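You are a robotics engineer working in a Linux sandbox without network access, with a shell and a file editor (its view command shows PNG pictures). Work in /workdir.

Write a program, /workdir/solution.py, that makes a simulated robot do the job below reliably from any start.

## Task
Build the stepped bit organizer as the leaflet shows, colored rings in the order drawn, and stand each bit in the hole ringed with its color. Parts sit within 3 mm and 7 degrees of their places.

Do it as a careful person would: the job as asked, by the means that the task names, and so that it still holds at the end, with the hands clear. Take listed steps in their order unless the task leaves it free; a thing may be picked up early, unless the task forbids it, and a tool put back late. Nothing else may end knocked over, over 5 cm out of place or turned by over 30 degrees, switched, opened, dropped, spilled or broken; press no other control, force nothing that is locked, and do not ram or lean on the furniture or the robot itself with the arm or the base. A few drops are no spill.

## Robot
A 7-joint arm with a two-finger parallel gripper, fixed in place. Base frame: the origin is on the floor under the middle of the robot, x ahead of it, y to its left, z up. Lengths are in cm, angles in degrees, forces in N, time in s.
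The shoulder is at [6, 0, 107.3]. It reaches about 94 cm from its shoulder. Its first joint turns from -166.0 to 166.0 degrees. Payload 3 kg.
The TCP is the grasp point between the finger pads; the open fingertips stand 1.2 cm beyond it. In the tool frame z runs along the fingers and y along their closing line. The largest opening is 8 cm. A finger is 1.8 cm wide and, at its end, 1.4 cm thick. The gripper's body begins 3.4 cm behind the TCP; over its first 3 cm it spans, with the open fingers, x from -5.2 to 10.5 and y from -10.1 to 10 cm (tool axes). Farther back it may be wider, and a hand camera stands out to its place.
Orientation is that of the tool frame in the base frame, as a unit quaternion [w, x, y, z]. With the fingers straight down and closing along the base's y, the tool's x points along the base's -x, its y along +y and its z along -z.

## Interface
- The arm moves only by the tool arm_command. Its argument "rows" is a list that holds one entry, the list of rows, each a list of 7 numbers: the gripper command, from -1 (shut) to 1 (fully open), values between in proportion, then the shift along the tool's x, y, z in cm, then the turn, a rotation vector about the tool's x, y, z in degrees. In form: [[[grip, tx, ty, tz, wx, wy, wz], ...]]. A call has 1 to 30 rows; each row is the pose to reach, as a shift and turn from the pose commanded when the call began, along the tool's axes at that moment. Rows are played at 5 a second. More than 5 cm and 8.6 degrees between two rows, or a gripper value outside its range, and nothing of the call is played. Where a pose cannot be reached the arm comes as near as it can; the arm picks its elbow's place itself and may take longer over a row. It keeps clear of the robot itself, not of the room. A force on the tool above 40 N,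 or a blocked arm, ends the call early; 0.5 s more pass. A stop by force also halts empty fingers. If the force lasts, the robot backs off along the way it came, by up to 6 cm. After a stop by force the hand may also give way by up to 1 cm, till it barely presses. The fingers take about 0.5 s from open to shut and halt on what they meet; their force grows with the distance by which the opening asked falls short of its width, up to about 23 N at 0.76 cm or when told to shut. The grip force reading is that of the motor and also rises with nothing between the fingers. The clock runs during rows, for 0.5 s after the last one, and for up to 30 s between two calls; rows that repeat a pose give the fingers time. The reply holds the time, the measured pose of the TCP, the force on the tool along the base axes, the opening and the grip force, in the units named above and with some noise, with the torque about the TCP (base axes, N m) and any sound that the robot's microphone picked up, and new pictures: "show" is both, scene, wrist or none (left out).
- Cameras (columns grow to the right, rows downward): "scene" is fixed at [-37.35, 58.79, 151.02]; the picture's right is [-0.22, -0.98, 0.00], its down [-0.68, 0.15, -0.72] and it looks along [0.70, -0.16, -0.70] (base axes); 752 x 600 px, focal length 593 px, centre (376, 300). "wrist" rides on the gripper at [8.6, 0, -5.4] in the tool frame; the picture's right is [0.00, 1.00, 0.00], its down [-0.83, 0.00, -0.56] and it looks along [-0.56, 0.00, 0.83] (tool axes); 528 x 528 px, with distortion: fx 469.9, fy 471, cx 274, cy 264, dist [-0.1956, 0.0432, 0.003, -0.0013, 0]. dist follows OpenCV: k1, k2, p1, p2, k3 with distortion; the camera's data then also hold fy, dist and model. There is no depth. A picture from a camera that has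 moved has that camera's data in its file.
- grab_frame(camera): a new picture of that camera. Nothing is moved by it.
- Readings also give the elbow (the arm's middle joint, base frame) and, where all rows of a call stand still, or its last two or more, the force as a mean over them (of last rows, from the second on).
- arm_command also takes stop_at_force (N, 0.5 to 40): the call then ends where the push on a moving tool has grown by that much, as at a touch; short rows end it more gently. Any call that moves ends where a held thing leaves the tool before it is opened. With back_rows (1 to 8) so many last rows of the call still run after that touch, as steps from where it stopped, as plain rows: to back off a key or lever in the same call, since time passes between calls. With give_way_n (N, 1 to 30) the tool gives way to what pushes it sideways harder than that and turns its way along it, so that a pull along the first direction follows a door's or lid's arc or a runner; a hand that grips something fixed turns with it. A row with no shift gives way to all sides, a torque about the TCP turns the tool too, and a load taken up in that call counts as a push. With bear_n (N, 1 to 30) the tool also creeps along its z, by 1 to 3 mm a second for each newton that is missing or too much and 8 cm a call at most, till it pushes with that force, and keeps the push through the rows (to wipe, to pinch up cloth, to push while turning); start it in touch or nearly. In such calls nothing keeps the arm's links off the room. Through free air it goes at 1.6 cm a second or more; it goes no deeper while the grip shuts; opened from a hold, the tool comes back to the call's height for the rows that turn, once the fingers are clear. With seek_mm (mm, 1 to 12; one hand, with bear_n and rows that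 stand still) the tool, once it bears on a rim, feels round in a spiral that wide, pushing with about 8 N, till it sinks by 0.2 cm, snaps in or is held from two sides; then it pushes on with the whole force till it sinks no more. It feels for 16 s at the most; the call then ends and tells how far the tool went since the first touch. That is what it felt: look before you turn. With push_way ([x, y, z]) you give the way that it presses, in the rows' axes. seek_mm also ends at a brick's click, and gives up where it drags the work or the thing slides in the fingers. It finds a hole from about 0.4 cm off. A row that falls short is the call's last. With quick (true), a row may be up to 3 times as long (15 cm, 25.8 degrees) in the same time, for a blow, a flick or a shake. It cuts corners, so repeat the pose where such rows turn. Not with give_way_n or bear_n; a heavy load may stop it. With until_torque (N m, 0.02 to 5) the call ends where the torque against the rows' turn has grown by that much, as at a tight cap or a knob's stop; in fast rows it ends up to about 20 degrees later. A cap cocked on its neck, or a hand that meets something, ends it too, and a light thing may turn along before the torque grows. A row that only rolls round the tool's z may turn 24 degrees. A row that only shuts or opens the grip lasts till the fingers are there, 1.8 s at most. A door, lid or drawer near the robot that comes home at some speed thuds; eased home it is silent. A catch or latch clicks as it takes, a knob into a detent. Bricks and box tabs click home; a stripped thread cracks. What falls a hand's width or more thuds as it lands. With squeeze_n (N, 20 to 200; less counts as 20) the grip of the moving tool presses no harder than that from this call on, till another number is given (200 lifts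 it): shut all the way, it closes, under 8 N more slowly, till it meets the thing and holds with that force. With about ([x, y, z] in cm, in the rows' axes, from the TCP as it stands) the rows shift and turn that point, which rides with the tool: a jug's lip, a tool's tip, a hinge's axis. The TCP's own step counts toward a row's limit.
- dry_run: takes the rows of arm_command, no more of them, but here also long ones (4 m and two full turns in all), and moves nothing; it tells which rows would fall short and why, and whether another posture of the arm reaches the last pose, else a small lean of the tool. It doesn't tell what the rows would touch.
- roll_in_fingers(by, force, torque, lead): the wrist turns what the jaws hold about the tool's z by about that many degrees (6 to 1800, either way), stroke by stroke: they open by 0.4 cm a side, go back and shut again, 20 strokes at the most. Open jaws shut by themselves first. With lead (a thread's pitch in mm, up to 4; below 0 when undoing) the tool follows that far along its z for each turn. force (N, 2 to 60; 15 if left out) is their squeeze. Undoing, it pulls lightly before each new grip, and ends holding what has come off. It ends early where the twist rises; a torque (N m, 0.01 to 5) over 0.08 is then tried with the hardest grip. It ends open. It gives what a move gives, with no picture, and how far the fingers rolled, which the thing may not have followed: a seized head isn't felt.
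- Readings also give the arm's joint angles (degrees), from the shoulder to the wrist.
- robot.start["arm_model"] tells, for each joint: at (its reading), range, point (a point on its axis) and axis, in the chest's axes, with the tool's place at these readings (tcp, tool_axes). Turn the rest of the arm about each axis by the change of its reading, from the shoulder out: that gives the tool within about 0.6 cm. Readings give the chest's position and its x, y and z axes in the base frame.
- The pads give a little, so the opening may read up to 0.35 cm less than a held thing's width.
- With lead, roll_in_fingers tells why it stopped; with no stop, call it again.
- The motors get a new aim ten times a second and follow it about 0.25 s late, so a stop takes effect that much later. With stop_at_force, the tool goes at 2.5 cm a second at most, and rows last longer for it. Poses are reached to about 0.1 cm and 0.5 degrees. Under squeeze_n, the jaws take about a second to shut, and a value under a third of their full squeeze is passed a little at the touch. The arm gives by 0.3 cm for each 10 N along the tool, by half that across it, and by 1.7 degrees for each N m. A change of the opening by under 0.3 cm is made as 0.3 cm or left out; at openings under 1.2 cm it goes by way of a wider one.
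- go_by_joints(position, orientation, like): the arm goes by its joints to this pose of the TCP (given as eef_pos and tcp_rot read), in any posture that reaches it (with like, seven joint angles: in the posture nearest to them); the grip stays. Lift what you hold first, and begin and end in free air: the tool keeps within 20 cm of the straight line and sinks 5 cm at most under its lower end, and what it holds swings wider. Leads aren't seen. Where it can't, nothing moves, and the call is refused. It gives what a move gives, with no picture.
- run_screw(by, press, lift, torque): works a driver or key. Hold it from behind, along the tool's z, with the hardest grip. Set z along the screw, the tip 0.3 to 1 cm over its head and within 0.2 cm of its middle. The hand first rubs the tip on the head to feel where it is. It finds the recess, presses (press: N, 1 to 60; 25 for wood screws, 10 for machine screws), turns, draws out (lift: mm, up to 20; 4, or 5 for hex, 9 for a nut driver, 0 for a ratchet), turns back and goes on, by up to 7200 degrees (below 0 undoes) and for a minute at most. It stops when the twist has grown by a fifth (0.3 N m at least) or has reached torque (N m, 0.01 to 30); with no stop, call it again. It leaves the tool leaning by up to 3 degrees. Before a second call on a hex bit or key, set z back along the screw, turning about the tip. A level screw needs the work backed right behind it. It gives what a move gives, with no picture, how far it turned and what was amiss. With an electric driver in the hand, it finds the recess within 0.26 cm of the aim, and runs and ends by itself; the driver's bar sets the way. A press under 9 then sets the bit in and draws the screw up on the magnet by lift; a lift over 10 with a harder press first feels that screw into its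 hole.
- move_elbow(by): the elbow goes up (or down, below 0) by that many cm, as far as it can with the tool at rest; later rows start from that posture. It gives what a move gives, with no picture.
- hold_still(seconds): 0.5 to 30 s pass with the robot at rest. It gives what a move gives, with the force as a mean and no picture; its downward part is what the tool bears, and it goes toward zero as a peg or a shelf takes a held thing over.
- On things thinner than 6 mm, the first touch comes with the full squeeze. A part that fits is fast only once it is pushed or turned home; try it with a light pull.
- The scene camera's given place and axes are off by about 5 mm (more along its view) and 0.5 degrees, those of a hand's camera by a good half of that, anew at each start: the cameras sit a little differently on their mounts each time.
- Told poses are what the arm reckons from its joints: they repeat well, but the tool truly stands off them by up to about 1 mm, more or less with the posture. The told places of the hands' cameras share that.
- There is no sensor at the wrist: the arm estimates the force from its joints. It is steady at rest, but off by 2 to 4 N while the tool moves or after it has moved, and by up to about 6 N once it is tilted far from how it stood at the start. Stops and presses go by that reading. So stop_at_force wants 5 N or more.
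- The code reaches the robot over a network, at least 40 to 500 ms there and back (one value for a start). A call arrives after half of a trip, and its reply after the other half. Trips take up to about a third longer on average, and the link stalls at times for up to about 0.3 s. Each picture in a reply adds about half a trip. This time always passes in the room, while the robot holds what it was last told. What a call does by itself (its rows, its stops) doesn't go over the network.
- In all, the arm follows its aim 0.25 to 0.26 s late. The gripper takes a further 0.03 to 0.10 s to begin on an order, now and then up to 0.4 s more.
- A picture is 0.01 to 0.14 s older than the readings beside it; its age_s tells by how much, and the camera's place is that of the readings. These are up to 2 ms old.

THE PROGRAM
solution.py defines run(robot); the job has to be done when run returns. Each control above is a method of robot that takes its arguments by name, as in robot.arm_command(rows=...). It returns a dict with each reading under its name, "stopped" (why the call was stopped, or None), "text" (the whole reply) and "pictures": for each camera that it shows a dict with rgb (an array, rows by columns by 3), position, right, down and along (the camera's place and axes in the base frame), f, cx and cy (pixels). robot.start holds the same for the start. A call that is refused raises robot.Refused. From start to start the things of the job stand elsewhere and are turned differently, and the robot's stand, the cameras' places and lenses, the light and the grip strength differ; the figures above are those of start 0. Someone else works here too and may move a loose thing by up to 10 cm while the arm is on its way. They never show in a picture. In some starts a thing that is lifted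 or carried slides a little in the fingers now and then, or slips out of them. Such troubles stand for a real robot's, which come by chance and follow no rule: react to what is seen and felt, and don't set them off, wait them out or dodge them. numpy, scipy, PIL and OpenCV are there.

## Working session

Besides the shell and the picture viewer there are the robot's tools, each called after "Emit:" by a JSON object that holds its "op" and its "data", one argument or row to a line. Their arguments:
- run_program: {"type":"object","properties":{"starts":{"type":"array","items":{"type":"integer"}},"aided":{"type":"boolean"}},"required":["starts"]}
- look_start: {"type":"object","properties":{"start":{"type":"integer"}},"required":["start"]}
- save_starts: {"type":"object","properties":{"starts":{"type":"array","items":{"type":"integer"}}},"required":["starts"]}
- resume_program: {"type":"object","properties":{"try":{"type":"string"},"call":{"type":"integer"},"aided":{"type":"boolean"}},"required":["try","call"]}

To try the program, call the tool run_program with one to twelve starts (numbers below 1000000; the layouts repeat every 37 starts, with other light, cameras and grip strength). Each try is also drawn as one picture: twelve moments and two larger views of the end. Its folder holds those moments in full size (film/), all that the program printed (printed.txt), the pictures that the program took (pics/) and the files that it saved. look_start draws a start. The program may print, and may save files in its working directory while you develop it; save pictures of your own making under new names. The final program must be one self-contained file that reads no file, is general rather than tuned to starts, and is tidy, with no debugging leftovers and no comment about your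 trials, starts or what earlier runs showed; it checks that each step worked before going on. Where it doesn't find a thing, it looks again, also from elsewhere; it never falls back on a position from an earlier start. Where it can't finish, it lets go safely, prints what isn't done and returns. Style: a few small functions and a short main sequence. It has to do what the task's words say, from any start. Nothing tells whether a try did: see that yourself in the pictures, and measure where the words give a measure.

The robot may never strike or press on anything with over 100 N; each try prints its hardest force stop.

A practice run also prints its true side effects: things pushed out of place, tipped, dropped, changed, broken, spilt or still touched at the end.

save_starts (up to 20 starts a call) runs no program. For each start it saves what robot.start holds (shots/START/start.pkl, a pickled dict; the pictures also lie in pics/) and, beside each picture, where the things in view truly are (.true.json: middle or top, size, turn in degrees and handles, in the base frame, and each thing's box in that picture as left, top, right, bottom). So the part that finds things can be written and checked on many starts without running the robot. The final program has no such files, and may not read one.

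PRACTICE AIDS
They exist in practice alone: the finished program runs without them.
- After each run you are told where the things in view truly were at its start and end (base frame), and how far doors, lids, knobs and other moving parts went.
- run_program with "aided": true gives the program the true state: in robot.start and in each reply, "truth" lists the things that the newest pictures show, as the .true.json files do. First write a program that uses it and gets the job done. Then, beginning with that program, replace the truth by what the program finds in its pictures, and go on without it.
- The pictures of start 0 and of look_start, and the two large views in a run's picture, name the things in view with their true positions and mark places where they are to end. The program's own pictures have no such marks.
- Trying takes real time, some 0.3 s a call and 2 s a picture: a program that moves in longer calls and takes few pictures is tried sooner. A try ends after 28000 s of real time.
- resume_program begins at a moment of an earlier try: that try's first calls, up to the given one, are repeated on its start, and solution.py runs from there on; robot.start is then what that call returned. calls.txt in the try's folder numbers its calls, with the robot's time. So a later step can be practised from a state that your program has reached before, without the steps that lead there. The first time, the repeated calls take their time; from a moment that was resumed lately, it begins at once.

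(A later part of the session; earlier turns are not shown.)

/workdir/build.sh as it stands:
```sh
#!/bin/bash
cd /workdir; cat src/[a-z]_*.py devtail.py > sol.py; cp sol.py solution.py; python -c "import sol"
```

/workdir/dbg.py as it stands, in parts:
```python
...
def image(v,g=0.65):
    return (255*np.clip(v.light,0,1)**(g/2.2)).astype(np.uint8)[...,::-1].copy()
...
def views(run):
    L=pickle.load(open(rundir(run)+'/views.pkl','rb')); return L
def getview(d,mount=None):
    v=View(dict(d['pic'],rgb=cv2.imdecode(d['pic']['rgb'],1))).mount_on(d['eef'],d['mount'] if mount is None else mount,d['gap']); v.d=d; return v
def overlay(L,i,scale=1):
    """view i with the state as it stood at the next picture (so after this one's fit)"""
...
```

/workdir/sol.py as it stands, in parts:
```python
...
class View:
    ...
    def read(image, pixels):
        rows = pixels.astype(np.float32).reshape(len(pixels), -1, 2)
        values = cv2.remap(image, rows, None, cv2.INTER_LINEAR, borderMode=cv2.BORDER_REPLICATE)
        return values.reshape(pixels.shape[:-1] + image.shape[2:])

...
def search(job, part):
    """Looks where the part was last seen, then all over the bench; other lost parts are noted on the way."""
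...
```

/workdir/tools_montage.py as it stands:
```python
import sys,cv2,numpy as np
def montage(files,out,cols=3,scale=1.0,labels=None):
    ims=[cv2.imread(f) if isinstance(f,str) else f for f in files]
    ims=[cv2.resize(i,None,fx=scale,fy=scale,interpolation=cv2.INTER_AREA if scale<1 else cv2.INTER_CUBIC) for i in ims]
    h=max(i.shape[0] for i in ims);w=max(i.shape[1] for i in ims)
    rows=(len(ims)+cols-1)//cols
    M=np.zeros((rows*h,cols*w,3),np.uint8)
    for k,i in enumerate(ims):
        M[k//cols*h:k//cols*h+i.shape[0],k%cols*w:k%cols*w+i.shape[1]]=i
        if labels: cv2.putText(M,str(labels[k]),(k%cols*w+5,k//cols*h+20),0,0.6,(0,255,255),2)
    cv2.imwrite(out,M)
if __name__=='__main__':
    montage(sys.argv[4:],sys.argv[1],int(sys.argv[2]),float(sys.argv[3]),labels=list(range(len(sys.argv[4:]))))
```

Emit:
{"op": "resume_program", "data": {
  "try": "039_start178",
  "call": 421
}}

```text
start 178: the program ran to its end; ended at 1104 s after 76 calls; force stops 0; side effects: none; picture: runs/040_start178/film.png
truly, at the start (base frame, cm): stepped side middle [41.1, 55.9, 78.6], turned -45.0 degrees; stepped side middle [67.2, 29.8, 78.6], turned -45.0 degrees; pink cone stone middle [77.1, 23.4, 78.7], turned -45.0 degrees; green barrel stone middle [72.8, 12.1, 78.5], turned -45.0 degrees; orange bullet stone middle [77.4, 30.8, 78.7], turned -45.0 degrees; blue wheel stone middle [65.8, 19.1, 78.1], turned -45.0 degrees; grey cup stone middle [76.7, 16.0, 78.3], turned -45.0 degrees; five hole rail middle [32.6, 64.4, 76.5], turned 45.0 degrees; brown coarse drum middle [81.0, 27.3, 78.4], turned -45.0 degrees; black fine drum middle [69.7, 23.0, 78.3], turned -45.0 degrees; red flap sander middle [80.6, 19.8, 78.1], turned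 -45.0 degrees; purple abrasive buff middle [69.3, 15.6, 78.2], turned -45.0 degrees; four hole rail middle [30.2, 78.5, 76.0], turned 59.0 degrees; white felt bob middle [73.5, 26.9, 78.3], turned -45.0 degrees; yellow cotton mop middle [84.5, 23.7, 78.2], turned -45.0 degrees; teal rubber point middle [73.2, 19.5, 78.8], turned -45.0 degrees
truly, at the end (base frame, cm): stepped side middle [48.0, 53.5, 80.4], turned -45.0 degrees; stepped side middle [64.8, 36.6, 80.4], turned -45.0 degrees; pink cone stone middle [46.9, 48.0, 81.8], turned -130.0 degrees; green barrel stone middle [50.0, 45.0, 81.6], turned -45.0 degrees; orange bullet stone middle [53.2, 41.8, 81.8], turned -45.0 degrees; blue wheel stone middle [56.2, 38.7, 81.1], turned -45.0 degrees; grey cup stone middle [59.3, 35.7, 81.4], turned -45.0 degrees; five hole rail middle [53.1, 41.8, 79.6], turned -45.0 degrees; brown coarse drum middle [50.9, 50.7, 83.9], turned -45.0 degrees; black fine drum middle [54.6, 46.9, 83.8], turned -45.0 degrees; red flap sander middle [58.3, 43.2, 83.6], turned -45.0 degrees; purple abrasive buff middle [62.0, 39.6, 83.7], turned -46.0 degrees; four hole rail middle [56.4, 45.1, 82.0], turned -45.0 degrees; white felt bob middle [55.1, 52.9, 86.1], turned -45.0 degrees; yellow cotton mop middle [59.7, 48.3, 86.0], turned -33.0 degrees; teal rubber point middle [64.2, 43.8, 86.7], turned -46.0 degrees
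[]
```

```bash
cd /workdir && grep -v "^$" runs/040_start178/notes.txt | cut -c1-170 | head -40; ./build.sh; (cat sol.py; sed 's/MODE/full/; s/COUNT/4/' sab.py) > solution.py; python3 -c "import ast;ast.parse(open('/workdir/solution.py').read())"
```

```text
936s v1 track [-0.06  0.21  0.01 -0.   -0.   -0.32] 0.84
953s v4 locate pink bit 0.56 [ 16.74  -1.36  -1.58  -2.07 -48.96   5.04]
969s v5 inspect pink bit 0.45 [-0.02  0.   -0.01  0.61  0.42 -0.  ]
983s v6 inspect pink bit 0.56 [-0.02  0.02  0.02  0.46 -0.21 -0.  ]
983s v6 take pink bit [  14.7    -1.43    1.46    1.27 -149.69   -0.62] 2.96 1.54 [-27.71  -3.34  -1.14  80.18 -61.52  80.18] J [ 33  52 -18  76  43  74  44] sag 4.53
990s v6 GRIP None [-0.01 -0.   -0.02 -0.13  0.03  0.07] [0.5, -0.5, 1.0] 1.45
1026s v10 locate pink bit 0.50 [-27.77  -3.56  -1.2   79.15 -60.67  81.17]
1040s v11 inspect pink bit 0.44 [ 0.    0.05  0.01  0.74 -0.03 -0.  ]
1040s v11 take pink bit [ -26.68   -7.54   -0.35 -133.36  100.57   22.21] 2.40 8.20 [  -8.88   -4.34    1.6    -0.     -0.   -150.32] J [ 76  32  -9 122  11  11  -1] sag 
1047s v11 GRIP None [-0.    0.   -0.01 -0.   -0.    0.  ] [1.1, 1.0, 1.0] 1.48
1051s v12 hold [-0.19 -0.02  0.01  0.16  0.1   0.52] 0.87 1.48
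1061s v13 hold [ 0.   -0.    0.   -0.    0.01 -0.  ] 0.65 1.48
1061s v13 place [ 0.02  0.02  0.02  0.01  0.01 -0.05] 0.87
1065s v14 hold [ 0.   -0.    0.    0.    0.01  0.  ] 0.95 1.48
1065s v14 line up [-0.03  0.01 -0.04 -0.07  0.08  0.12] [0.03 0.01 0.04]
1067s v14 touch [ 0.02 -0.03  1.27  0.01 -0.04  0.05]
1076s v15 hold [ 0.01 -0.01  0.    0.   -0.01 -0.02] 0.73 1.48
1076s v15 down [-0.    0.02 -0.12  0.01 -0.02 -0.1 ] [0.1, 0.7, 0.5]
1081s v16 inspect pink bit 0.83 [-0.04  0.06  0.   -0.08 -0.28 -0.  ]
1081s v16 seated? [   0.06   -0.03    0.03   -0.38   -0.   -150.  ]
1098s v18 track [ 0.01  0.01  0.   -0.   -0.    0.13] 0.84
1098s v18 inspect left side 0.59 [-0.04  0.   -0.01  0.    0.04 -0.06]
1098s v18 inspect right side 0.57 [-0.01 -0.01 -0.01  0.02 -0.   -0.02]
1098s v18 inspect five hole rail 0.90 [ 0.01 -0.01  0.   -0.24 -0.02  0.05]
1098s v18 inspect four hole rail 0.87 [ 0.01  0.02  0.01  0.12 -0.06 -0.03]
1098s v18 inspect three hole rail 0.90 [-0.01 -0.01  0.03 -0.23 -0.05 -0.01]
1098s v18 inspect white bit 0.82 [-0.03  0.03  0.   -0.14 -0.04 -0.  ]
1098s v18 inspect yellow bit 0.69 [ 0.02  0.06  0.01 -0.09  0.01 -0.  ]
1098s v18 inspect teal bit 0.86 [ 0.02  0.03  0.   -0.11  0.   -0.  ]
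1098s v18 inspect brown bit 0.68 [-0.11  0.04  0.    0.01 -0.19 -0.  ]
1098s v18 inspect black bit 0.81 [ 0.03  0.04  0.   -0.09  0.04 -0.  ]
1098s v18 inspect red bit 0.67 [ 0.03  0.04  0.   -0.14  0.03  0.  ]
1098s v18 inspect purple bit 0.55 [ 0.1   0.13  0.   -0.26  0.11  0.  ]
1098s v18 inspect pink bit 0.77 [ 0.02 -0.02  0.   -0.05 -0.    0.  ]
1098s v18 inspect green bit 0.76 [-0.01  0.    0.   -0.01 -0.01 -0.  ]
1098s v18 inspect orange bit 0.59 [ 0.11  0.04  0.    0.03  0.01 -0.  ]
1098s v18 inspect blue bit 0.67 [ 0.02  0.01  0.   -0.06  0.07  0.  ]
1098s v18 inspect grey bit 0.54 [-0.05  0.05 -0.   -0.22 -0.15 -0.  ]
1103s v18 cpu 23.38
```

Emit:
{"op": "run_program", "data": {
  "starts": [40,41,42,43,44,45,46,47],
  "aided": true
}}

```text
start 40: the program ran to its end; ended at 1452 s after 684 calls; force stops 0; side effects: none; picture: runs/041_start40/film.png
truly, at the start (base frame, cm): stepped side middle [44.6, 59.5, 78.6], turned -45.0 degrees; stepped side middle [70.8, 33.3, 78.6], turned -45.0 degrees; pink cone stone middle [80.6, 26.9, 78.7], turned -45.0 degrees; green barrel stone middle [76.4, 15.6, 78.5], turned -45.0 degrees; orange bullet stone middle [81.0, 34.3, 78.7], turned -45.0 degrees; blue wheel stone middle [69.3, 22.7, 78.1], turned -45.0 degrees; grey cup stone middle [80.3, 19.5, 78.3], turned -45.0 degrees; five hole rail middle [27.6, 79.6, 75.0], turned -149.0 degrees; brown coarse drum middle [84.5, 30.8, 78.4], turned -45.0 degrees; black fine drum middle [73.2, 26.6, 78.3], turned -45.0 degrees; red flap sander middle [84.2, 23.4, 78.1], turned -45.0 degrees; purple abrasive buff middle [72.8, 19.1, 78.2], turned -45.0 degrees; four hole rail middle [31.7, 72.4, 76.5], turned 45.0 degrees; white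 felt bob middle [77.1, 30.4, 78.3], turned -45.0 degrees; yellow cotton mop middle [88.0, 27.3, 78.2], turned -45.0 degrees; teal rubber point middle [76.7, 23.0, 78.8], turned -45.0 degrees
truly, at the end (base frame, cm): stepped side middle [45.8, 64.2, 80.4], turned -49.0 degrees; stepped side middle [61.5, 46.3, 80.4], turned -49.0 degrees; pink cone stone middle [44.4, 58.8, 81.8], turned 56.0 degrees; green barrel stone middle [47.3, 55.5, 81.6], turned 121.0 degrees; orange bullet stone middle [50.2, 52.2, 81.8], turned -49.0 degrees; blue wheel stone middle [53.1, 48.9, 81.1], turned -39.0 degrees; grey cup stone middle [56.0, 45.6, 81.4], turned -49.0 degrees; five hole rail middle [50.2, 52.2, 79.6], turned -49.0 degrees; brown coarse drum middle [48.5, 61.1, 83.9], turned -94.0 degrees; black fine drum middle [51.9, 57.2, 83.8], turned -49.0 degrees; red flap sander middle [55.3, 53.3, 83.6], turned -34.0 degrees; purple abrasive buff middle [58.8, 49.4, 83.7], turned -48.0 degrees; four hole rail middle [53.6, 55.3, 82.0], turned -49.0 degrees; white felt bob middle [52.9, 63.0, 86.1], turned -48.0 degrees; yellow cotton mop middle [57.1, 58.3, 86.0], turned -137.0 degrees; teal rubber point middle [61.4, 53.5, 86.7], turned -146.0 degrees
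install teal bit: dropped on purpose
install pink bit: dropped on purpose
install green bit: dropped on purpose
install green bit: the fingers met something
install blue bit: dropped on purpose
The organizer is built and filled.

start 41: the program ran to its end; ended at 1094 s after 562 calls; force stops 0; side effects: none; picture: runs/041_start41/film.png
truly, at the start (base frame, cm): stepped side middle [34.0, 63.0, 78.6], turned -45.0 degrees; stepped side middle [60.2, 36.8, 78.6], turned -45.0 degrees; pink cone stone middle [70.0, 30.5, 78.7], turned -45.0 degrees; green barrel stone middle [65.8, 19.1, 78.5], turned -45.0 degrees; orange bullet stone middle [70.3, 37.9, 78.7], turned -45.0 degrees; blue wheel stone middle [58.7, 26.2, 78.1], turned -45.0 degrees; grey cup stone middle [69.6, 23.0, 78.3], turned -45.0 degrees; five hole rail middle [28.0, 73.0, 76.5], turned 43.0 degrees; brown coarse drum middle [73.9, 34.3, 78.4], turned -45.0 degrees; black fine drum middle [62.6, 30.1, 78.3], turned -45.0 degrees; red flap sander middle [73.5, 26.9, 78.1], turned -45.0 degrees; purple abrasive buff middle [62.2, 22.7, 78.2], turned -45.0 degrees; four hole rail middle [27.8, 82.0, 76.5], turned -134.0 degrees; white felt bob middle [66.5, 34.0, 78.3], turned -45.0 degrees; yellow cotton mop middle [77.4, 30.8, 78.2], turned -45.0 degrees; teal rubber point middle [66.1, 26.6, 78.8], turned -45.0 degrees
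truly, at the end (base frame, cm): stepped side middle [41.4, 59.9, 80.4], turned -44.0 degrees; stepped side middle [58.4, 43.3, 80.4], turned -44.0 degrees; pink cone stone middle [40.3, 54.4, 81.8], turned -114.0 degrees; green barrel stone middle [43.5, 51.4, 81.6], turned -44.0 degrees; orange bullet stone middle [46.7, 48.3, 81.8], turned -44.0 degrees; blue wheel stone middle [49.8, 45.2, 81.1], turned -44.0 degrees; grey cup stone middle [52.9, 42.1, 81.4], turned -44.0 degrees; five hole rail middle [46.6, 48.3, 79.6], turned -44.0 degrees; brown coarse drum middle [44.3, 57.1, 83.9], turned -45.0 degrees; black fine drum middle [48.0, 53.4, 83.8], turned -45.0 degrees; red flap sander middle [51.7, 49.8, 83.6], turned 23.0 degrees; purple abrasive buff middle [55.5, 46.2, 83.7], turned -104.0 degrees; four hole rail middle [49.9, 51.6, 82.0], turned -44.0 degrees; white felt bob middle [56.7, 47.5, 81.9], turned -53.0 degrees; yellow cotton mop middle [53.0, 54.9, 86.0], turned -44.0 degrees; teal rubber point middle [57.6, 50.3, 86.7], turned -44.0 degrees
install white bit: dropped on purpose
install white bit: no grip reaches it
install white bit: no grip reaches it
make_room white bit: no bit can be moved out of its way
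install red bit: dropped on purpose
install purple bit: dropped on purpose
install pink bit: dropped on purpose
install white bit: no grip reaches it
install white bit: no grip reaches it
make_room white bit: no bit can be moved out of its way
Not done: white bit

start 42: the program ran to its end; ended at 1515 s after 705 calls; force stops 0; side effects: none; picture: runs/041_start42/film.png
truly, at the start (base frame, cm): stepped side middle [68.6, 10.5, 78.6], turned -90.0 degrees; stepped side middle [68.6, -26.5, 78.6], turned -90.0 degrees; pink cone stone middle [71.0, -37.9, 78.7], turned -90.0 degrees; green barrel stone middle [60.0, -42.9, 78.5], turned -90.0 degrees; orange bullet stone middle [76.5, -32.9, 78.7], turned -90.0 degrees; blue wheel stone middle [60.1, -32.9, 78.1], turned -90.0 degrees; grey cup stone middle [65.6, -42.9, 78.3], turned -90.0 degrees; five hole rail middle [68.6, 22.5, 76.5], turned 0.0 degrees; brown coarse drum middle [76.5, -37.9, 78.4], turned -90.0 degrees; black fine drum middle [65.5, -32.9, 78.3], turned -90.0 degrees; red flap sander middle [71.1, -42.9, 78.1], turned -90.0 degrees; purple abrasive buff middle [60.1, -37.9, 78.2], turned -90.0 degrees; four hole rail middle [73.7, 33.8, 75.7], turned -180.0 degrees; white felt bob middle [71.0, -32.9, 78.3], turned -90.0 degrees; yellow cotton mop middle [76.6, -42.9, 78.2], turned -90.0 degrees; teal rubber point middle [65.5, -37.9, 78.8], turned -90.0 degrees
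truly, at the end (base frame, cm): stepped side middle [71.8, 3.9, 80.4], turned -90.0 degrees; stepped side middle [71.8, -19.9, 80.4], turned -90.0 degrees; pink cone stone middle [67.2, 0.8, 81.8], turned -90.0 degrees; green barrel stone middle [67.2, -3.6, 81.6], turned 139.0 degrees; orange bullet stone middle [67.2, -8.0, 81.8], turned -90.0 degrees; blue wheel stone middle [67.2, -12.4, 81.1], turned -90.0 degrees; grey cup stone middle [67.2, -16.8, 81.4], turned -91.0 degrees; five hole rail middle [67.2, -8.0, 79.6], turned -90.0 degrees; brown coarse drum middle [71.7, -0.2, 83.9], turned -91.0 degrees; black fine drum middle [71.8, -5.4, 83.8], turned -90.0 degrees; red flap sander middle [71.8, -10.6, 83.6], turned -91.0 degrees; purple abrasive buff middle [71.8, -15.8, 83.7], turned -90.0 degrees; four hole rail middle [71.8, -8.0, 82.0], turned -90.0 degrees; white felt bob middle [76.4, -1.6, 86.1], turned -87.0 degrees; yellow cotton mop middle [76.4, -7.9, 86.0], turned 87.0 degrees; teal rubber point middle [76.4, -14.3, 86.7], turned 16.0 degrees
install three hole rail: it is not where it was
install white bit: dropped on purpose
install yellow bit: dropped on purpose
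install teal bit: dropped on purpose
install teal bit: it is not found
install green bit: dropped on purpose
The organizer is built and filled.

start 43: the program ran to its end; ended at 1287 s after 699 calls; force stops 0; side effects: none; picture: runs/041_start43/film.png
truly, at the start (base frame, cm): stepped side middle [44.6, 45.3, 78.6], turned -45.0 degrees; stepped side middle [70.8, 19.2, 78.6], turned -45.0 degrees; pink cone stone middle [80.6, 12.8, 78.7], turned -45.0 degrees; green barrel stone middle [76.4, 1.5, 78.5], turned -45.0 degrees; orange bullet stone middle [81.0, 20.2, 78.7], turned -45.0 degrees; blue wheel stone middle [69.3, 8.5, 78.1], turned -45.0 degrees; grey cup stone middle [80.3, 5.3, 78.3], turned -45.0 degrees; five hole rail middle [36.1, 53.8, 76.5], turned 45.0 degrees; brown coarse drum middle [84.5, 16.7, 78.4], turned -45.0 degrees; black fine drum middle [73.2, 12.4, 78.3], turned -45.0 degrees; red flap sander middle [84.2, 9.2, 78.1], turned -45.0 degrees; purple abrasive buff middle [72.8, 5.0, 78.2], turned -45.0 degrees; four hole rail middle [23.1, 61.9, 75.0], turned 42.0 degrees; white felt bob middle [77.1, 16.3, 78.3], turned -45.0 degrees; yellow cotton mop middle [88.0, 13.1, 78.2], turned -45.0 degrees; teal rubber point middle [76.7, 8.9, 78.8], turned -45.0 degrees
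truly, at the end (base frame, cm): stepped side middle [51.6, 43.0, 80.4], turned -45.0 degrees; stepped side middle [68.3, 26.1, 80.4], turned -45.0 degrees; pink cone stone middle [50.6, 37.7, 81.8], turned -66.0 degrees; green barrel stone middle [53.7, 34.4, 81.6], turned -46.0 degrees; orange bullet stone middle [56.7, 31.3, 81.8], turned -46.0 degrees; blue wheel stone middle [59.7, 28.2, 81.1], turned -135.0 degrees; grey cup stone middle [62.7, 25.0, 81.4], turned -45.0 degrees; five hole rail middle [56.7, 31.3, 79.6], turned -46.0 degrees; brown coarse drum middle [54.5, 40.0, 83.9], turned -45.0 degrees; black fine drum middle [58.1, 36.4, 83.8], turned -88.0 degrees; red flap sander middle [107.5, -2.7, 75.1], turned 65.0 degrees; purple abrasive buff middle [65.4, 29.0, 83.7], turned -46.0 degrees; four hole rail middle [59.9, 34.5, 82.0], turned -45.0 degrees; white felt bob middle [58.7, 42.3, 86.1], turned -45.0 degrees; yellow cotton mop middle [63.2, 37.8, 86.0], turned -31.0 degrees; teal rubber point middle [67.7, 33.2, 86.7], turned -49.0 degrees
install black bit: dropped on purpose
install red bit: dropped on purpose
install red bit: no grip reaches it
install red bit: no grip reaches it
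make_room red bit: no bit can be moved out of its way
install pink bit: dropped on purpose
install blue bit: dropped on purpose
install blue bit: the arm fell short
free_hand: the arm fell short
free_hand: the arm fell short
install blue bit: it does not go in
install red bit: no grip reaches it
install red bit: no grip reaches it
make_room red bit: no bit can be moved out of its way
Not done: red bit

start 44: the program ran to its end; ended at 1850 s after 949 calls; force stops 0; side effects: rack bit3 on the floor; picture: runs/041_start44/film.png
truly, at the start (base frame, cm): stepped side middle [41.1, 48.9, 78.6], turned -45.0 degrees; stepped side middle [67.2, 22.7, 78.6], turned -45.0 degrees; pink cone stone middle [77.1, 16.3, 78.7], turned -45.0 degrees; green barrel stone middle [72.8, 5.0, 78.5], turned -45.0 degrees; orange bullet stone middle [77.4, 23.7, 78.7], turned -45.0 degrees; blue wheel stone middle [65.8, 12.1, 78.1], turned -45.0 degrees; grey cup stone middle [76.7, 8.9, 78.3], turned -45.0 degrees; five hole rail middle [32.6, 57.3, 76.5], turned 45.0 degrees; brown coarse drum middle [81.0, 20.2, 78.4], turned -45.0 degrees; black fine drum middle [69.6, 16.0, 78.3], turned -45.0 degrees; red flap sander middle [80.6, 12.8, 78.1], turned -45.0 degrees; purple abrasive buff middle [69.3, 8.5, 78.2], turned -45.0 degrees; four hole rail middle [25.4, 69.2, 75.7], turned -145.0 degrees; white felt bob middle [73.5, 19.8, 78.3], turned -45.0 degrees; yellow cotton mop middle [84.5, 16.7, 78.2], turned -45.0 degrees; teal rubber point middle [73.2, 12.4, 78.8], turned -45.0 degrees
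truly, at the end (base frame, cm): stepped side middle [48.1, 46.5, 80.4], turned -45.0 degrees; pink cone stone middle [47.0, 41.1, 81.8], turned -45.0 degrees; green barrel stone middle [50.1, 37.9, 81.6], turned -45.0 degrees; orange bullet stone middle [53.2, 34.9, 81.8], turned 1.0 degrees; blue wheel stone middle [32.5, 13.7, 1.0], turned -14.0 degrees; five hole rail middle [53.2, 34.8, 79.6], turned -45.0 degrees; brown coarse drum middle [50.9, 43.7, 83.9], turned -45.0 degrees; black fine drum middle [54.6, 39.9, 83.8], turned -45.0 degrees; red flap sander middle [58.3, 36.2, 83.6], turned -45.0 degrees; four hole rail middle [56.4, 38.1, 82.0], turned -45.0 degrees; white felt bob middle [55.2, 45.8, 86.1], turned -46.0 degrees; three hole rail middle [59.7, 41.3, 84.4], turned -45.0 degrees
install teal bit: dropped on purpose
install brown bit: no grip reaches it
install purple bit: dropped on purpose
install orange bit: dropped on purpose
install orange bit: it is not where it was
install blue bit: dropped on purpose
install blue bit: it is not found
install blue bit: it is not found
install blue bit: it is not found
install blue bit: it is not found
Not done: blue bit

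start 45: the program ran to its end; ended at 1085 s after 563 calls; force stops 0; side effects: none; picture: runs/041_start45/film.png
truly, at the start (base frame, cm): stepped side middle [34.0, 55.9, 78.6], turned -45.0 degrees; stepped side middle [60.2, 29.8, 78.6], turned -45.0 degrees; pink cone stone middle [70.0, 23.4, 78.7], turned -45.0 degrees; green barrel stone middle [65.8, 12.1, 78.5], turned -45.0 degrees; orange bullet stone middle [70.4, 30.8, 78.7], turned -45.0 degrees; blue wheel stone middle [58.7, 19.1, 78.1], turned -45.0 degrees; grey cup stone middle [69.7, 16.0, 78.3], turned -45.0 degrees; five hole rail middle [28.1, 72.3, 76.5], turned 45.0 degrees; brown coarse drum middle [73.9, 27.3, 78.4], turned -45.0 degrees; black fine drum middle [62.6, 23.0, 78.3], turned -45.0 degrees; red flap sander middle [73.5, 19.8, 78.1], turned -45.0 degrees; purple abrasive buff middle [62.2, 15.6, 78.2], turned -45.0 degrees; four hole rail middle [16.6, 72.6, 75.0], turned -134.0 degrees; white felt bob middle [66.5, 26.9, 78.3], turned -45.0 degrees; yellow cotton mop middle [77.4, 23.7, 78.2], turned -45.0 degrees; teal rubber point middle [66.1, 19.5, 78.8], turned -45.0 degrees
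truly, at the end (base frame, cm): stepped side middle [40.9, 53.5, 80.4], turned -45.0 degrees; stepped side middle [57.7, 36.6, 80.4], turned -45.0 degrees; pink cone stone middle [39.8, 48.0, 81.8], turned -45.0 degrees; green barrel stone middle [42.9, 44.9, 81.6], turned 5.0 degrees; orange bullet stone middle [45.9, 41.8, 81.8], turned -45.0 degrees; blue wheel stone middle [49.1, 38.7, 81.1], turned -45.0 degrees; grey cup stone middle [52.3, 35.5, 81.4], turned -107.0 degrees; five hole rail middle [46.0, 41.8, 79.6], turned -45.0 degrees; brown coarse drum middle [43.7, 50.6, 83.9], turned -73.0 degrees; black fine drum middle [47.4, 46.9, 83.8], turned -46.0 degrees; red flap sander middle [51.1, 43.2, 83.6], turned -45.0 degrees; purple abrasive buff middle [54.7, 39.5, 83.7], turned -45.0 degrees; four hole rail middle [49.2, 45.0, 82.0], turned -45.0 degrees; white felt bob middle [55.4, 41.5, 81.9], turned -21.0 degrees; yellow cotton mop middle [52.6, 48.3, 86.0], turned -45.0 degrees; teal rubber point middle [57.0, 43.7, 86.7], turned -45.0 degrees
install white bit: dropped on purpose
install white bit: no grip reaches it
install white bit: no grip reaches it
make_room white bit: no bit can be moved out of its way
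install brown bit: dropped on purpose
install green bit: dropped on purpose
install grey bit: dropped on purpose
install white bit: no grip reaches it
install white bit: no grip reaches it
make_room white bit: no bit can be moved out of its way
Not done: white bit

start 46: the program ran to its end; ended at 2742 s after 1039 calls; force stops 0; side effects: none; picture: runs/041_start46/film.png
truly, at the start (base frame, cm): stepped side middle [41.1, 63.0, 78.6], turned -45.0 degrees; stepped side middle [67.2, 36.8, 78.6], turned -45.0 degrees; pink cone stone middle [77.1, 30.5, 78.7], turned -45.0 degrees; green barrel stone middle [72.8, 19.1, 78.5], turned -45.0 degrees; orange bullet stone middle [77.4, 37.9, 78.7], turned -45.0 degrees; blue wheel stone middle [65.8, 26.2, 78.1], turned -45.0 degrees; grey cup stone middle [76.7, 23.0, 78.3], turned -45.0 degrees; five hole rail middle [32.6, 71.5, 76.5], turned 45.0 degrees; brown coarse drum middle [81.0, 34.3, 78.4], turned -45.0 degrees; black fine drum middle [69.6, 30.1, 78.3], turned -45.0 degrees; red flap sander middle [80.6, 26.9, 78.1], turned -45.0 degrees; purple abrasive buff middle [69.3, 22.7, 78.2], turned -45.0 degrees; four hole rail middle [22.7, 84.4, 76.0], turned -37.0 degrees; white felt bob middle [73.5, 34.0, 78.3], turned -45.0 degrees; yellow cotton mop middle [84.5, 30.8, 78.2], turned -45.0 degrees; teal rubber point middle [73.2, 26.6, 78.8], turned -45.0 degrees
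truly, at the end (base frame, cm): stepped side middle [48.0, 60.6, 80.4], turned -45.0 degrees; stepped side middle [64.8, 43.7, 80.4], turned -45.0 degrees; pink cone stone middle [47.0, 55.2, 81.8], turned -45.0 degrees; green barrel stone middle [50.0, 52.1, 81.6], turned -158.0 degrees; orange bullet stone middle [53.2, 48.9, 81.8], turned -55.0 degrees; blue wheel stone middle [56.3, 45.8, 81.1], turned -26.0 degrees; grey cup stone middle [59.4, 42.7, 81.4], turned -45.0 degrees; five hole rail middle [53.1, 49.0, 79.6], turned -45.0 degrees; brown coarse drum middle [50.8, 57.7, 83.9], turned -46.0 degrees; black fine drum middle [43.0, 63.1, 76.9], turned -135.0 degrees; red flap sander middle [58.3, 50.3, 83.6], turned -45.0 degrees; purple abrasive buff middle [61.9, 46.6, 83.7], turned -45.0 degrees; four hole rail middle [56.4, 52.2, 82.0], turned -45.0 degrees; white felt bob middle [55.2, 59.9, 86.1], turned -45.0 degrees; yellow cotton mop middle [59.7, 55.4, 86.0], turned 94.0 degrees; teal rubber point middle [64.2, 50.9, 86.7], turned -45.0 degrees
install three hole rail: stopped in row 8: the held thing left the tool; the commanded pose is now the measured one
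install yellow bit: dropped on purpose
install black bit: dropped on purpose
install black bit: stopped in row 22: the held thing left the tool; the commanded pose is now the measured one
install black bit: it is not found
install black bit: it is not where it was
install black bit: it is not where it was
install black bit: it is not where it was
install black bit: it is not found
install green bit: dropped on purpose
install orange bit: dropped on purpose
install black bit: it is not found
install black bit: it is not where it was
install black bit: it is not where it was
install black bit: it is not found
Not done: black bit

start 47: the program ran to its end; ended at 2221 s after 804 calls; force stops 0; side effects: none; picture: runs/041_start47/film.png
truly, at the start (base frame, cm): stepped side middle [44.6, 59.5, 78.6], turned -45.0 degrees; stepped side middle [70.8, 33.3, 78.6], turned -45.0 degrees; pink cone stone middle [80.6, 26.9, 78.7], turned -45.0 degrees; green barrel stone middle [76.4, 15.6, 78.5], turned -45.0 degrees; orange bullet stone middle [81.0, 34.3, 78.7], turned -45.0 degrees; blue wheel stone middle [69.3, 22.7, 78.1], turned -45.0 degrees; grey cup stone middle [80.3, 19.5, 78.3], turned -45.0 degrees; five hole rail middle [36.1, 68.0, 76.5], turned 45.0 degrees; brown coarse drum middle [84.5, 30.8, 78.4], turned -45.0 degrees; black fine drum middle [73.2, 26.6, 78.3], turned -45.0 degrees; red flap sander middle [84.2, 23.4, 78.1], turned -45.0 degrees; purple abrasive buff middle [72.8, 19.1, 78.2], turned -45.0 degrees; four hole rail middle [24.5, 75.2, 76.1], turned 86.0 degrees; white felt bob middle [77.1, 30.4, 78.3], turned -45.0 degrees; yellow cotton mop middle [88.0, 27.3, 78.2], turned -45.0 degrees; teal rubber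 point middle [76.7, 23.0, 78.8], turned -45.0 degrees
truly, at the end (base frame, cm): stepped side middle [51.5, 56.9, 80.4], turned -45.0 degrees; stepped side middle [68.4, 40.2, 80.4], turned -45.0 degrees; pink cone stone middle [50.5, 51.5, 81.8], turned -45.0 degrees; green barrel stone middle [53.6, 48.4, 81.6], turned 21.0 degrees; orange bullet stone middle [56.7, 45.2, 81.8], turned -45.0 degrees; blue wheel stone middle [59.9, 42.1, 81.1], turned -45.0 degrees; grey cup stone middle [63.0, 39.0, 81.4], turned -45.0 degrees; five hole rail middle [56.7, 45.3, 79.6], turned -45.0 degrees; brown coarse drum middle [54.5, 54.0, 83.9], turned 118.0 degrees; black fine drum middle [66.0, 41.5, 78.0], turned -169.0 degrees; red flap sander middle [61.8, 46.7, 83.6], turned -30.0 degrees; purple abrasive buff middle [65.5, 43.0, 83.7], turned -45.0 degrees; four hole rail middle [60.0, 48.5, 82.0], turned -45.0 degrees; yellow cotton mop middle [63.2, 51.9, 86.0], turned -90.0 degrees; teal rubber point middle [67.7, 47.3, 86.7], turned -45.0 degrees; three hole rail middle [63.2, 51.8, 84.4], turned -45.0 degrees
install four hole rail: stopped in row 8: the held thing left the tool; the commanded pose is now the measured one
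install white bit: dropped on purpose
install brown bit: dropped on purpose
install black bit: dropped on purpose
install black bit: it is not found
install black bit: it is not found
install green bit: dropped on purpose
install black bit: it is not found
install black bit: no grip reaches it
make_room black bit: no bit can be moved out of its way
Not done: black bit
```

```bash
cd /workdir && grep -h "track \|SETBACK" runs/041_start40/notes.txt | cut -c1-130 | head -24; for s in 41 45 46 47; do echo == $s; grep -h "locate white\|locate black" runs/041_start$s/notes.txt | cut -c1-120 | head -14; done; python3 - <<'E'
from dbg import *
ims=[];lab=[]
for s,name in ((41,'white'),(45,'white'),(46,'black'),(47,'black')):
    run=f'runs/041_start{s}'; L=views(run)
    ks=[int(l.split()[1][1:]) for l in open(run+'/notes.txt') if f'locate {name}' in l]
    k=ks[1] if s==46 else ks[0]
    for i in (k-2,k-1,k): ims.append(image(getview(L[i]))); lab.append(f'{s} v{i}')
montage(ims,'/workdir/tmp/m.png',3,0.75,labels=lab)
E
```

```text
37s v6 track [ 0.02  0.05  0.    0.   -0.    0.03] 0.77
366s v56 SETBACK install teal bit dropped on purpose [  14.97    0.84   12.93  127.26 -126.77    1.41] J [ 27  49   6  69  -6  63 
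376s v59 track [ 0.04  0.03  0.01 -0.   -0.    0.  ] 0.86
386s v61 track [-0.01 -0.   -0.    0.    0.   -0.04] 0.79
651s v98 SETBACK install pink bit dropped on purpose [  13.07   -2.25   11.94 -126.62  127.26   -0.86] J [ 20  43  15  83 -13  56 
661s v101 track [-0.01  0.04  0.01 -0.   -0.    0.03] 0.87
671s v103 track [ 0.01 -0.01 -0.    0.    0.    0.01] 0.79
820s v119 SETBACK install green bit dropped on purpose [   3.08   -5.82    9.41  127.33 -126.93    0.14] J [32 36  8 99 -7 46 -2] 
830s v122 track [-0.02  0.04  0.01 -0.    0.    0.02] 0.86
840s v124 track [ 0.    0.01 -0.    0.    0.    0.02] 0.79
1020s v139 SETBACK install green bit the fingers met something [  -1.54   -9.08    2.11 -146.04   13.43   19.14] J [ 14  43  25 12
1036s v142 track [-9.22  0.19  0.   -0.    0.   -3.76] 0.76
1058s v144 track [-0.03  0.   -0.    0.    0.   -0.  ] 0.79
1250s v166 SETBACK install blue bit dropped on purpose [  -5.06   -4.55    9.77 -122.69  130.72    0.08] J [47 36 -1 97  0 46  5] 
1260s v169 track [ 0.04  0.05 -0.   -0.    0.   -0.06] 0.86
1270s v171 track [ 0.01  0.01 -0.   -0.   -0.    0.01] 0.79
1448s v192 track [ 0.   -0.01  0.   -0.    0.   -0.01] 0.87
== 41
261s v48 locate white bit 0.53 [   7.91    1.76    2.3    -1.58   -5.19 -134.28]
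== 45
298s v53 locate white bit 0.64 [   6.96    1.62    2.33   -3.16   -7.47 -134.01]
== 46
619s v98 locate black bit 0.44 [ 20.4   -4.05  -1.01  -3.26 -92.96  -2.12]
701s v108 locate black bit 0.42 None
742s v111 locate black bit 0.42 None
784s v114 locate black bit 0.42 None
818s v117 locate black bit 0.42 None
840s v120 locate black bit 0.42 None
883s v123 locate black bit 0.42 None
926s v126 locate black bit 0.42 None
1018s v140 locate black bit 0.42 None
1059s v143 locate black bit 0.43 [  -7.08   -0.82   10.54  -80.02 -115.12   -7.42]
1125s v152 locate black bit 0.42 None
1168s v155 locate black bit 0.44 [  -7.15   -0.74   10.46  -79.88 -115.08   -7.13]
1233s v164 locate black bit 0.42 None
1276s v167 locate black bit 0.45 [  -7.13   -0.75   10.47  -79.94 -115.04   -7.44]
== 47
393s v57 locate white bit 0.48 [ 14.65   1.75   6.64   8.79 -89.98   8.02]
466s v62 locate white bit 0.54 [-25.16  -4.74  -0.85  23.64 -88.38  23.24]
535s v67 locate white bit 0.58 [-27.78  -3.95  -0.77  81.62 -61.04  80.83]
894s v114 locate black bit 0.42 None
941s v117 locate black bit 0.42 None
986s v120 locate black bit 0.42 None
1034s v123 locate black bit 0.42 None
1081s v126 locate black bit 0.42 None
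1118s v129 locate black bit 0.42 None
1137s v132 locate black bit 0.42 None
1235s v146 locate black bit 0.42 None
1281s v149 locate black bit 0.42 None
1327s v152 locate black bit 0.42 None
1374s v155 locate black bit 0.42 None
```

View /workdir/tmp/m.png

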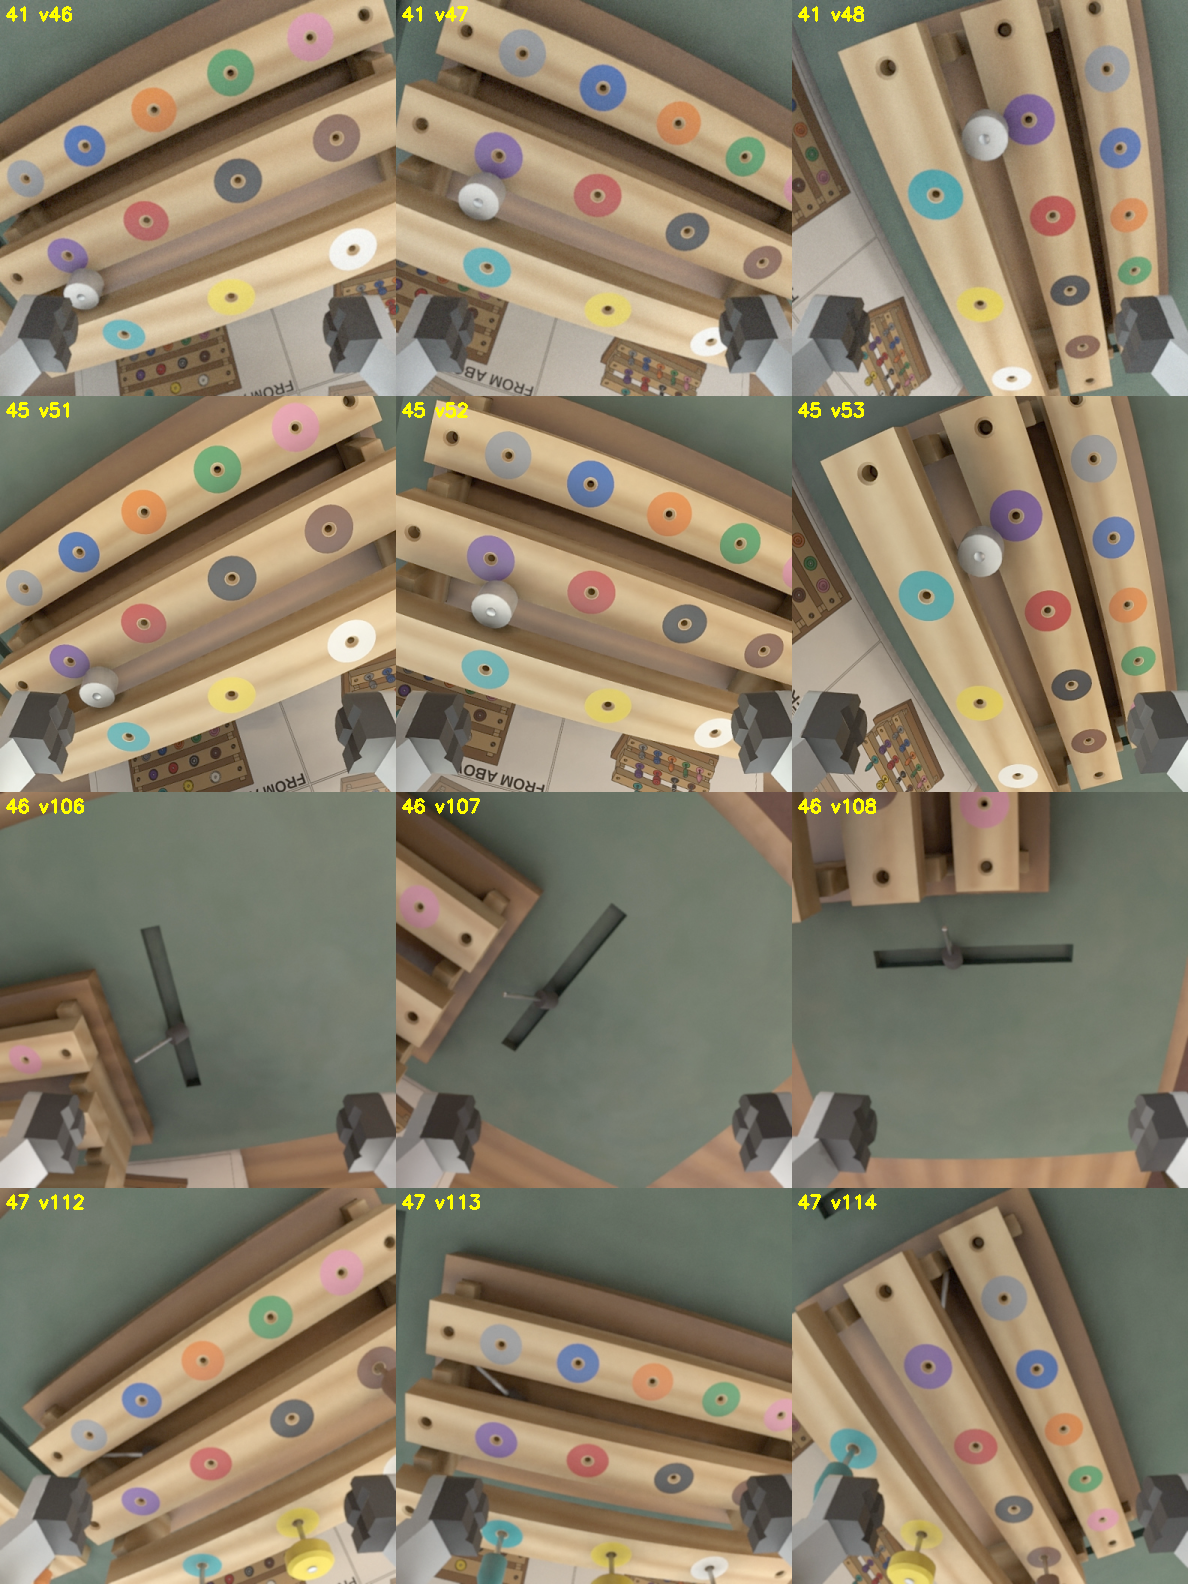

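```bash
cd /workdir && awk '{t=$1+0} t>=840 && t<=1060' runs/041_start40/notes.txt | cut -c1-190; python3 - <<'E'
from dbg import *
run='runs/041_start40'; L=views(run); idx=list(range(133,141))
montage([image(getview(L[i])) for i in idx],'/workdir/tmp/m.png',4,0.72,labels=[f"v{i} {L[i]['t']:.0f}s" for i in idx])
E
```

```text
840s v124 track [ 0.    0.01 -0.    0.    0.    0.02] 0.79
854s v127 locate green bit 0.47 [ 12.76  -7.33   0.67  -0.36 -86.72   0.59]
889s v128 inspect green bit 0.47 [ 0.02 -0.05 -0.1   0.29 -0.46  0.  ]
889s v128 take green bit [  10.23   -7.41    1.87 -125.4   124.76   -4.63] 6.54 1.25 [-24.79  -4.72  -1.25  23.51 -87.75  23.51] J [ 28  37   6 100  -5  43  -9] sag 1.46
900s v128 GRIP None [ 0.02 -0.15  0.    0.15 -0.08 -0.36] [-1.5, -2.4, 2.0] 2.87
927s v132 locate green bit 0.42 None
965s v135 locate green bit 0.42 None
981s v138 locate green bit 0.54 [ -5.66  -7.05   0.57 117.98 -15.88 120.08]
1015s v139 inspect green bit 0.72 [ 0.02  0.02  0.05  0.15 -0.34 -0.  ]
1015s v139 take green bit [  -1.72   -8.6     1.41 -146.23   13.53   19.13] 1.50 8.80 [  -4.33   -4.39    1.6     0.      0.   -105.02] J [ -2  40  37 131 -18 -11 -86] sag 11.19
1020s v139 SETBACK install green bit the fingers met something [  -1.54   -9.08    2.11 -146.04   13.43   19.14] J [ 14  43  25 125 -12 -15 -84] sag 7.78
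1036s v142 track [-9.22  0.19  0.   -0.    0.   -3.76] 0.76
1058s v144 track [-0.03  0.   -0.    0.    0.   -0.  ] 0.79
```

View /workdir/tmp/m.png

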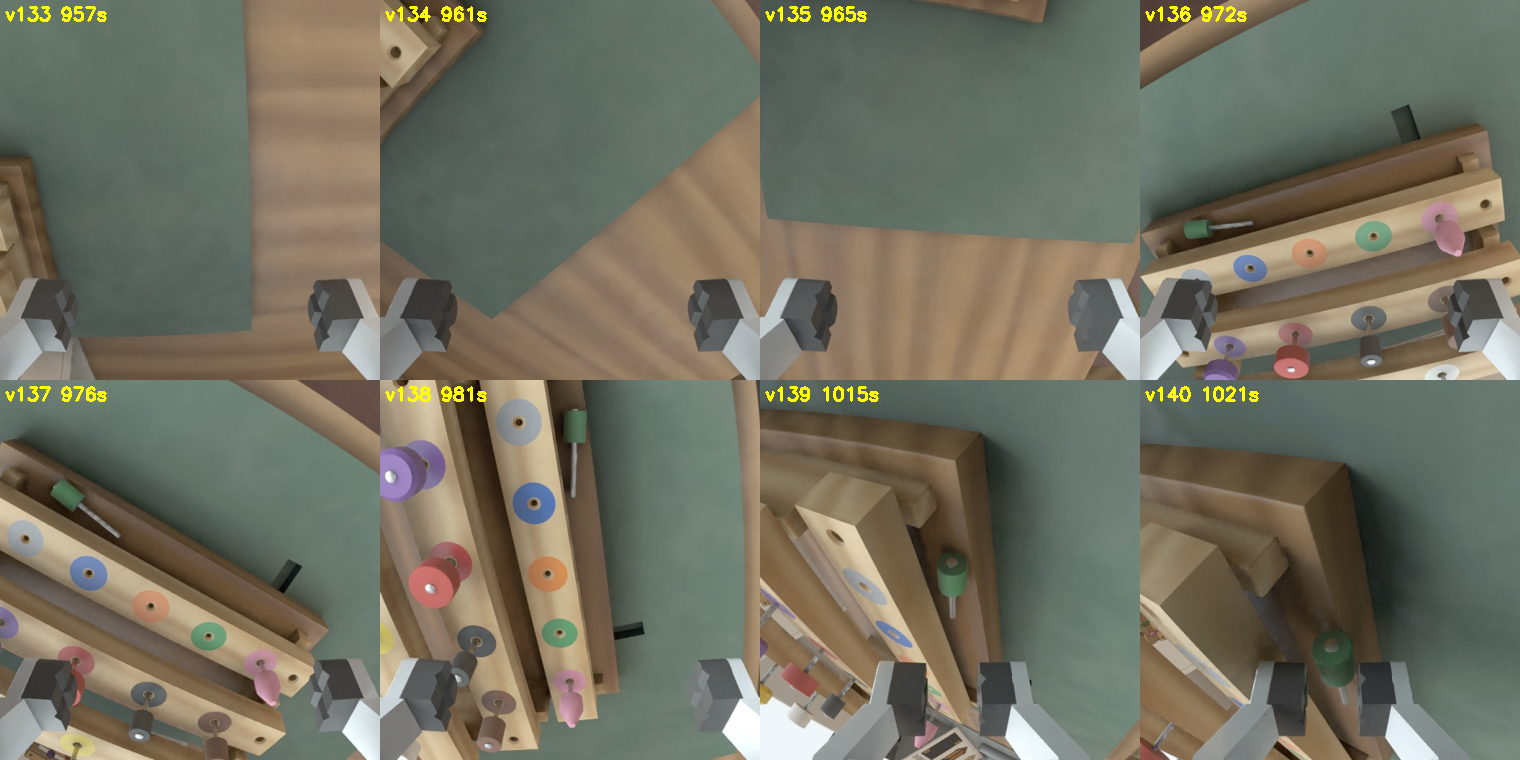

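```bash
cd /workdir && python3 - <<'E'
from dbg import *
run='runs/041_start40'; L=views(run); idx=[126,127,128,129]
montage([overlay(L,i) if i==128 else image(getview(L[i])) for i in idx],'/workdir/tmp/m.png',4,0.75,labels=[f"v{i} {L[i]['t']:.0f}s gap {L[i]['gap']}" for i in idx])
E
python3 - <<'E'
import glob,re
# makeshift grips so far: planned opening against the gap read after shutting
for f in sorted(glob.glob('/workdir/runs/0[2-4]*/notes.txt')):
    L=open(f).read().split('\n')
    for i,l in enumerate(L):
        m=re.search(r'take (\w+ bit) \[[^\]]*\] ([\d.]+) ([-\d.]+)',l)
        if m and i+1<len(L) and 'GRIP' in L[i+1] and float(m.group(2))>4.2:
            nxt=[x for x in L[i+2:i+4]]
            print(f.split('/')[-2],l.split()[1],m.group(1),'open',m.group(2),'gap',L[i+1].split()[-1],'|',' '.join(nxt[0].split()[2:])[:70])
E
```

```text
025_start24 v60 brown bit open 4.96 gap 2.02 | inspect brown bit 0.07 [-0.05 -0.06 -0. -0.04 0.03 -0. ]
025_start27 v98 brown bit open 6.34 gap 4.92 | inspect brown bit 0.39 [ 0.04 0.1 0.01 1.24 -0.51 0. ]
025_start27 v188 grey bit open 5.53 gap 4.72 | inspect grey bit 0.45 [ 0.09 0.05 0. -0.26 -0.4 -0. ]
025_start29 v116 black bit open 5.53 gap 4.72 | STOP stopped in row 20: the force on the tool passed its limit at 40 N
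027_start47 v50 white bit open 6.09 gap 1.22 | locate white bit 0.51 [-23.55 -4.09 -0.86 23.69 -88.29 23.52]
027_start57 v65 brown bit open 6.36 gap 1.99 | locate brown bit 0.61 [-23.43 -5.47 -1.08 3.09 -90.88 2.81]
027_start57 v157 green bit open 6.52 gap 5.11 | locate green bit 0.49 [-24.77 -4.91 -0.78 22.96 -93.35 21.38]
027_start66 v175 brown bit open 6.30 gap 4.92 | locate brown bit 0.50 [-27.59 -3.68 -1.38 80.14 -54.26 76.35]
028_start66 v109 blue bit open 5.68 gap 4.26 | ELBOW [99.0, 26.8, -36.7, 130.9, 34.0, 30.0, 60.3] [91.3, 24.6, -29.5,
041_start40 v128 green bit open 6.54 gap 2.87 | locate green bit 0.42 None
041_start40 v148 green bit open 6.56 gap 5.12 | ELBOW [76.9, 47.2, -15.6, 86.4, 15.3, 50.0, 78.1] 4.07 [-0.11 -0.04 0.
041_start41 v124 pink bit open 6.22 gap 0.23 | locate pink bit 0.74 [ -27.11 -5.88 3.65 68.83 -165.91 0.13]
041_start45 v77 brown bit open 5.76 gap 1.58 | locate brown bit 0.54 [-25.05 -2.38 -1.09 38.13 -84.11 38.08]
041_start46 v232 orange bit open 5.42 gap 1.26 | locate orange bit 0.45 [-27.05 -1.92 -1.3 67.31 -68.96 68.95]
041_start47 v58 white bit open 6.07 gap 4.64 | locate white bit 0.54 [-25.16 -4.74 -0.85 23.64 -88.38 23.24]
```

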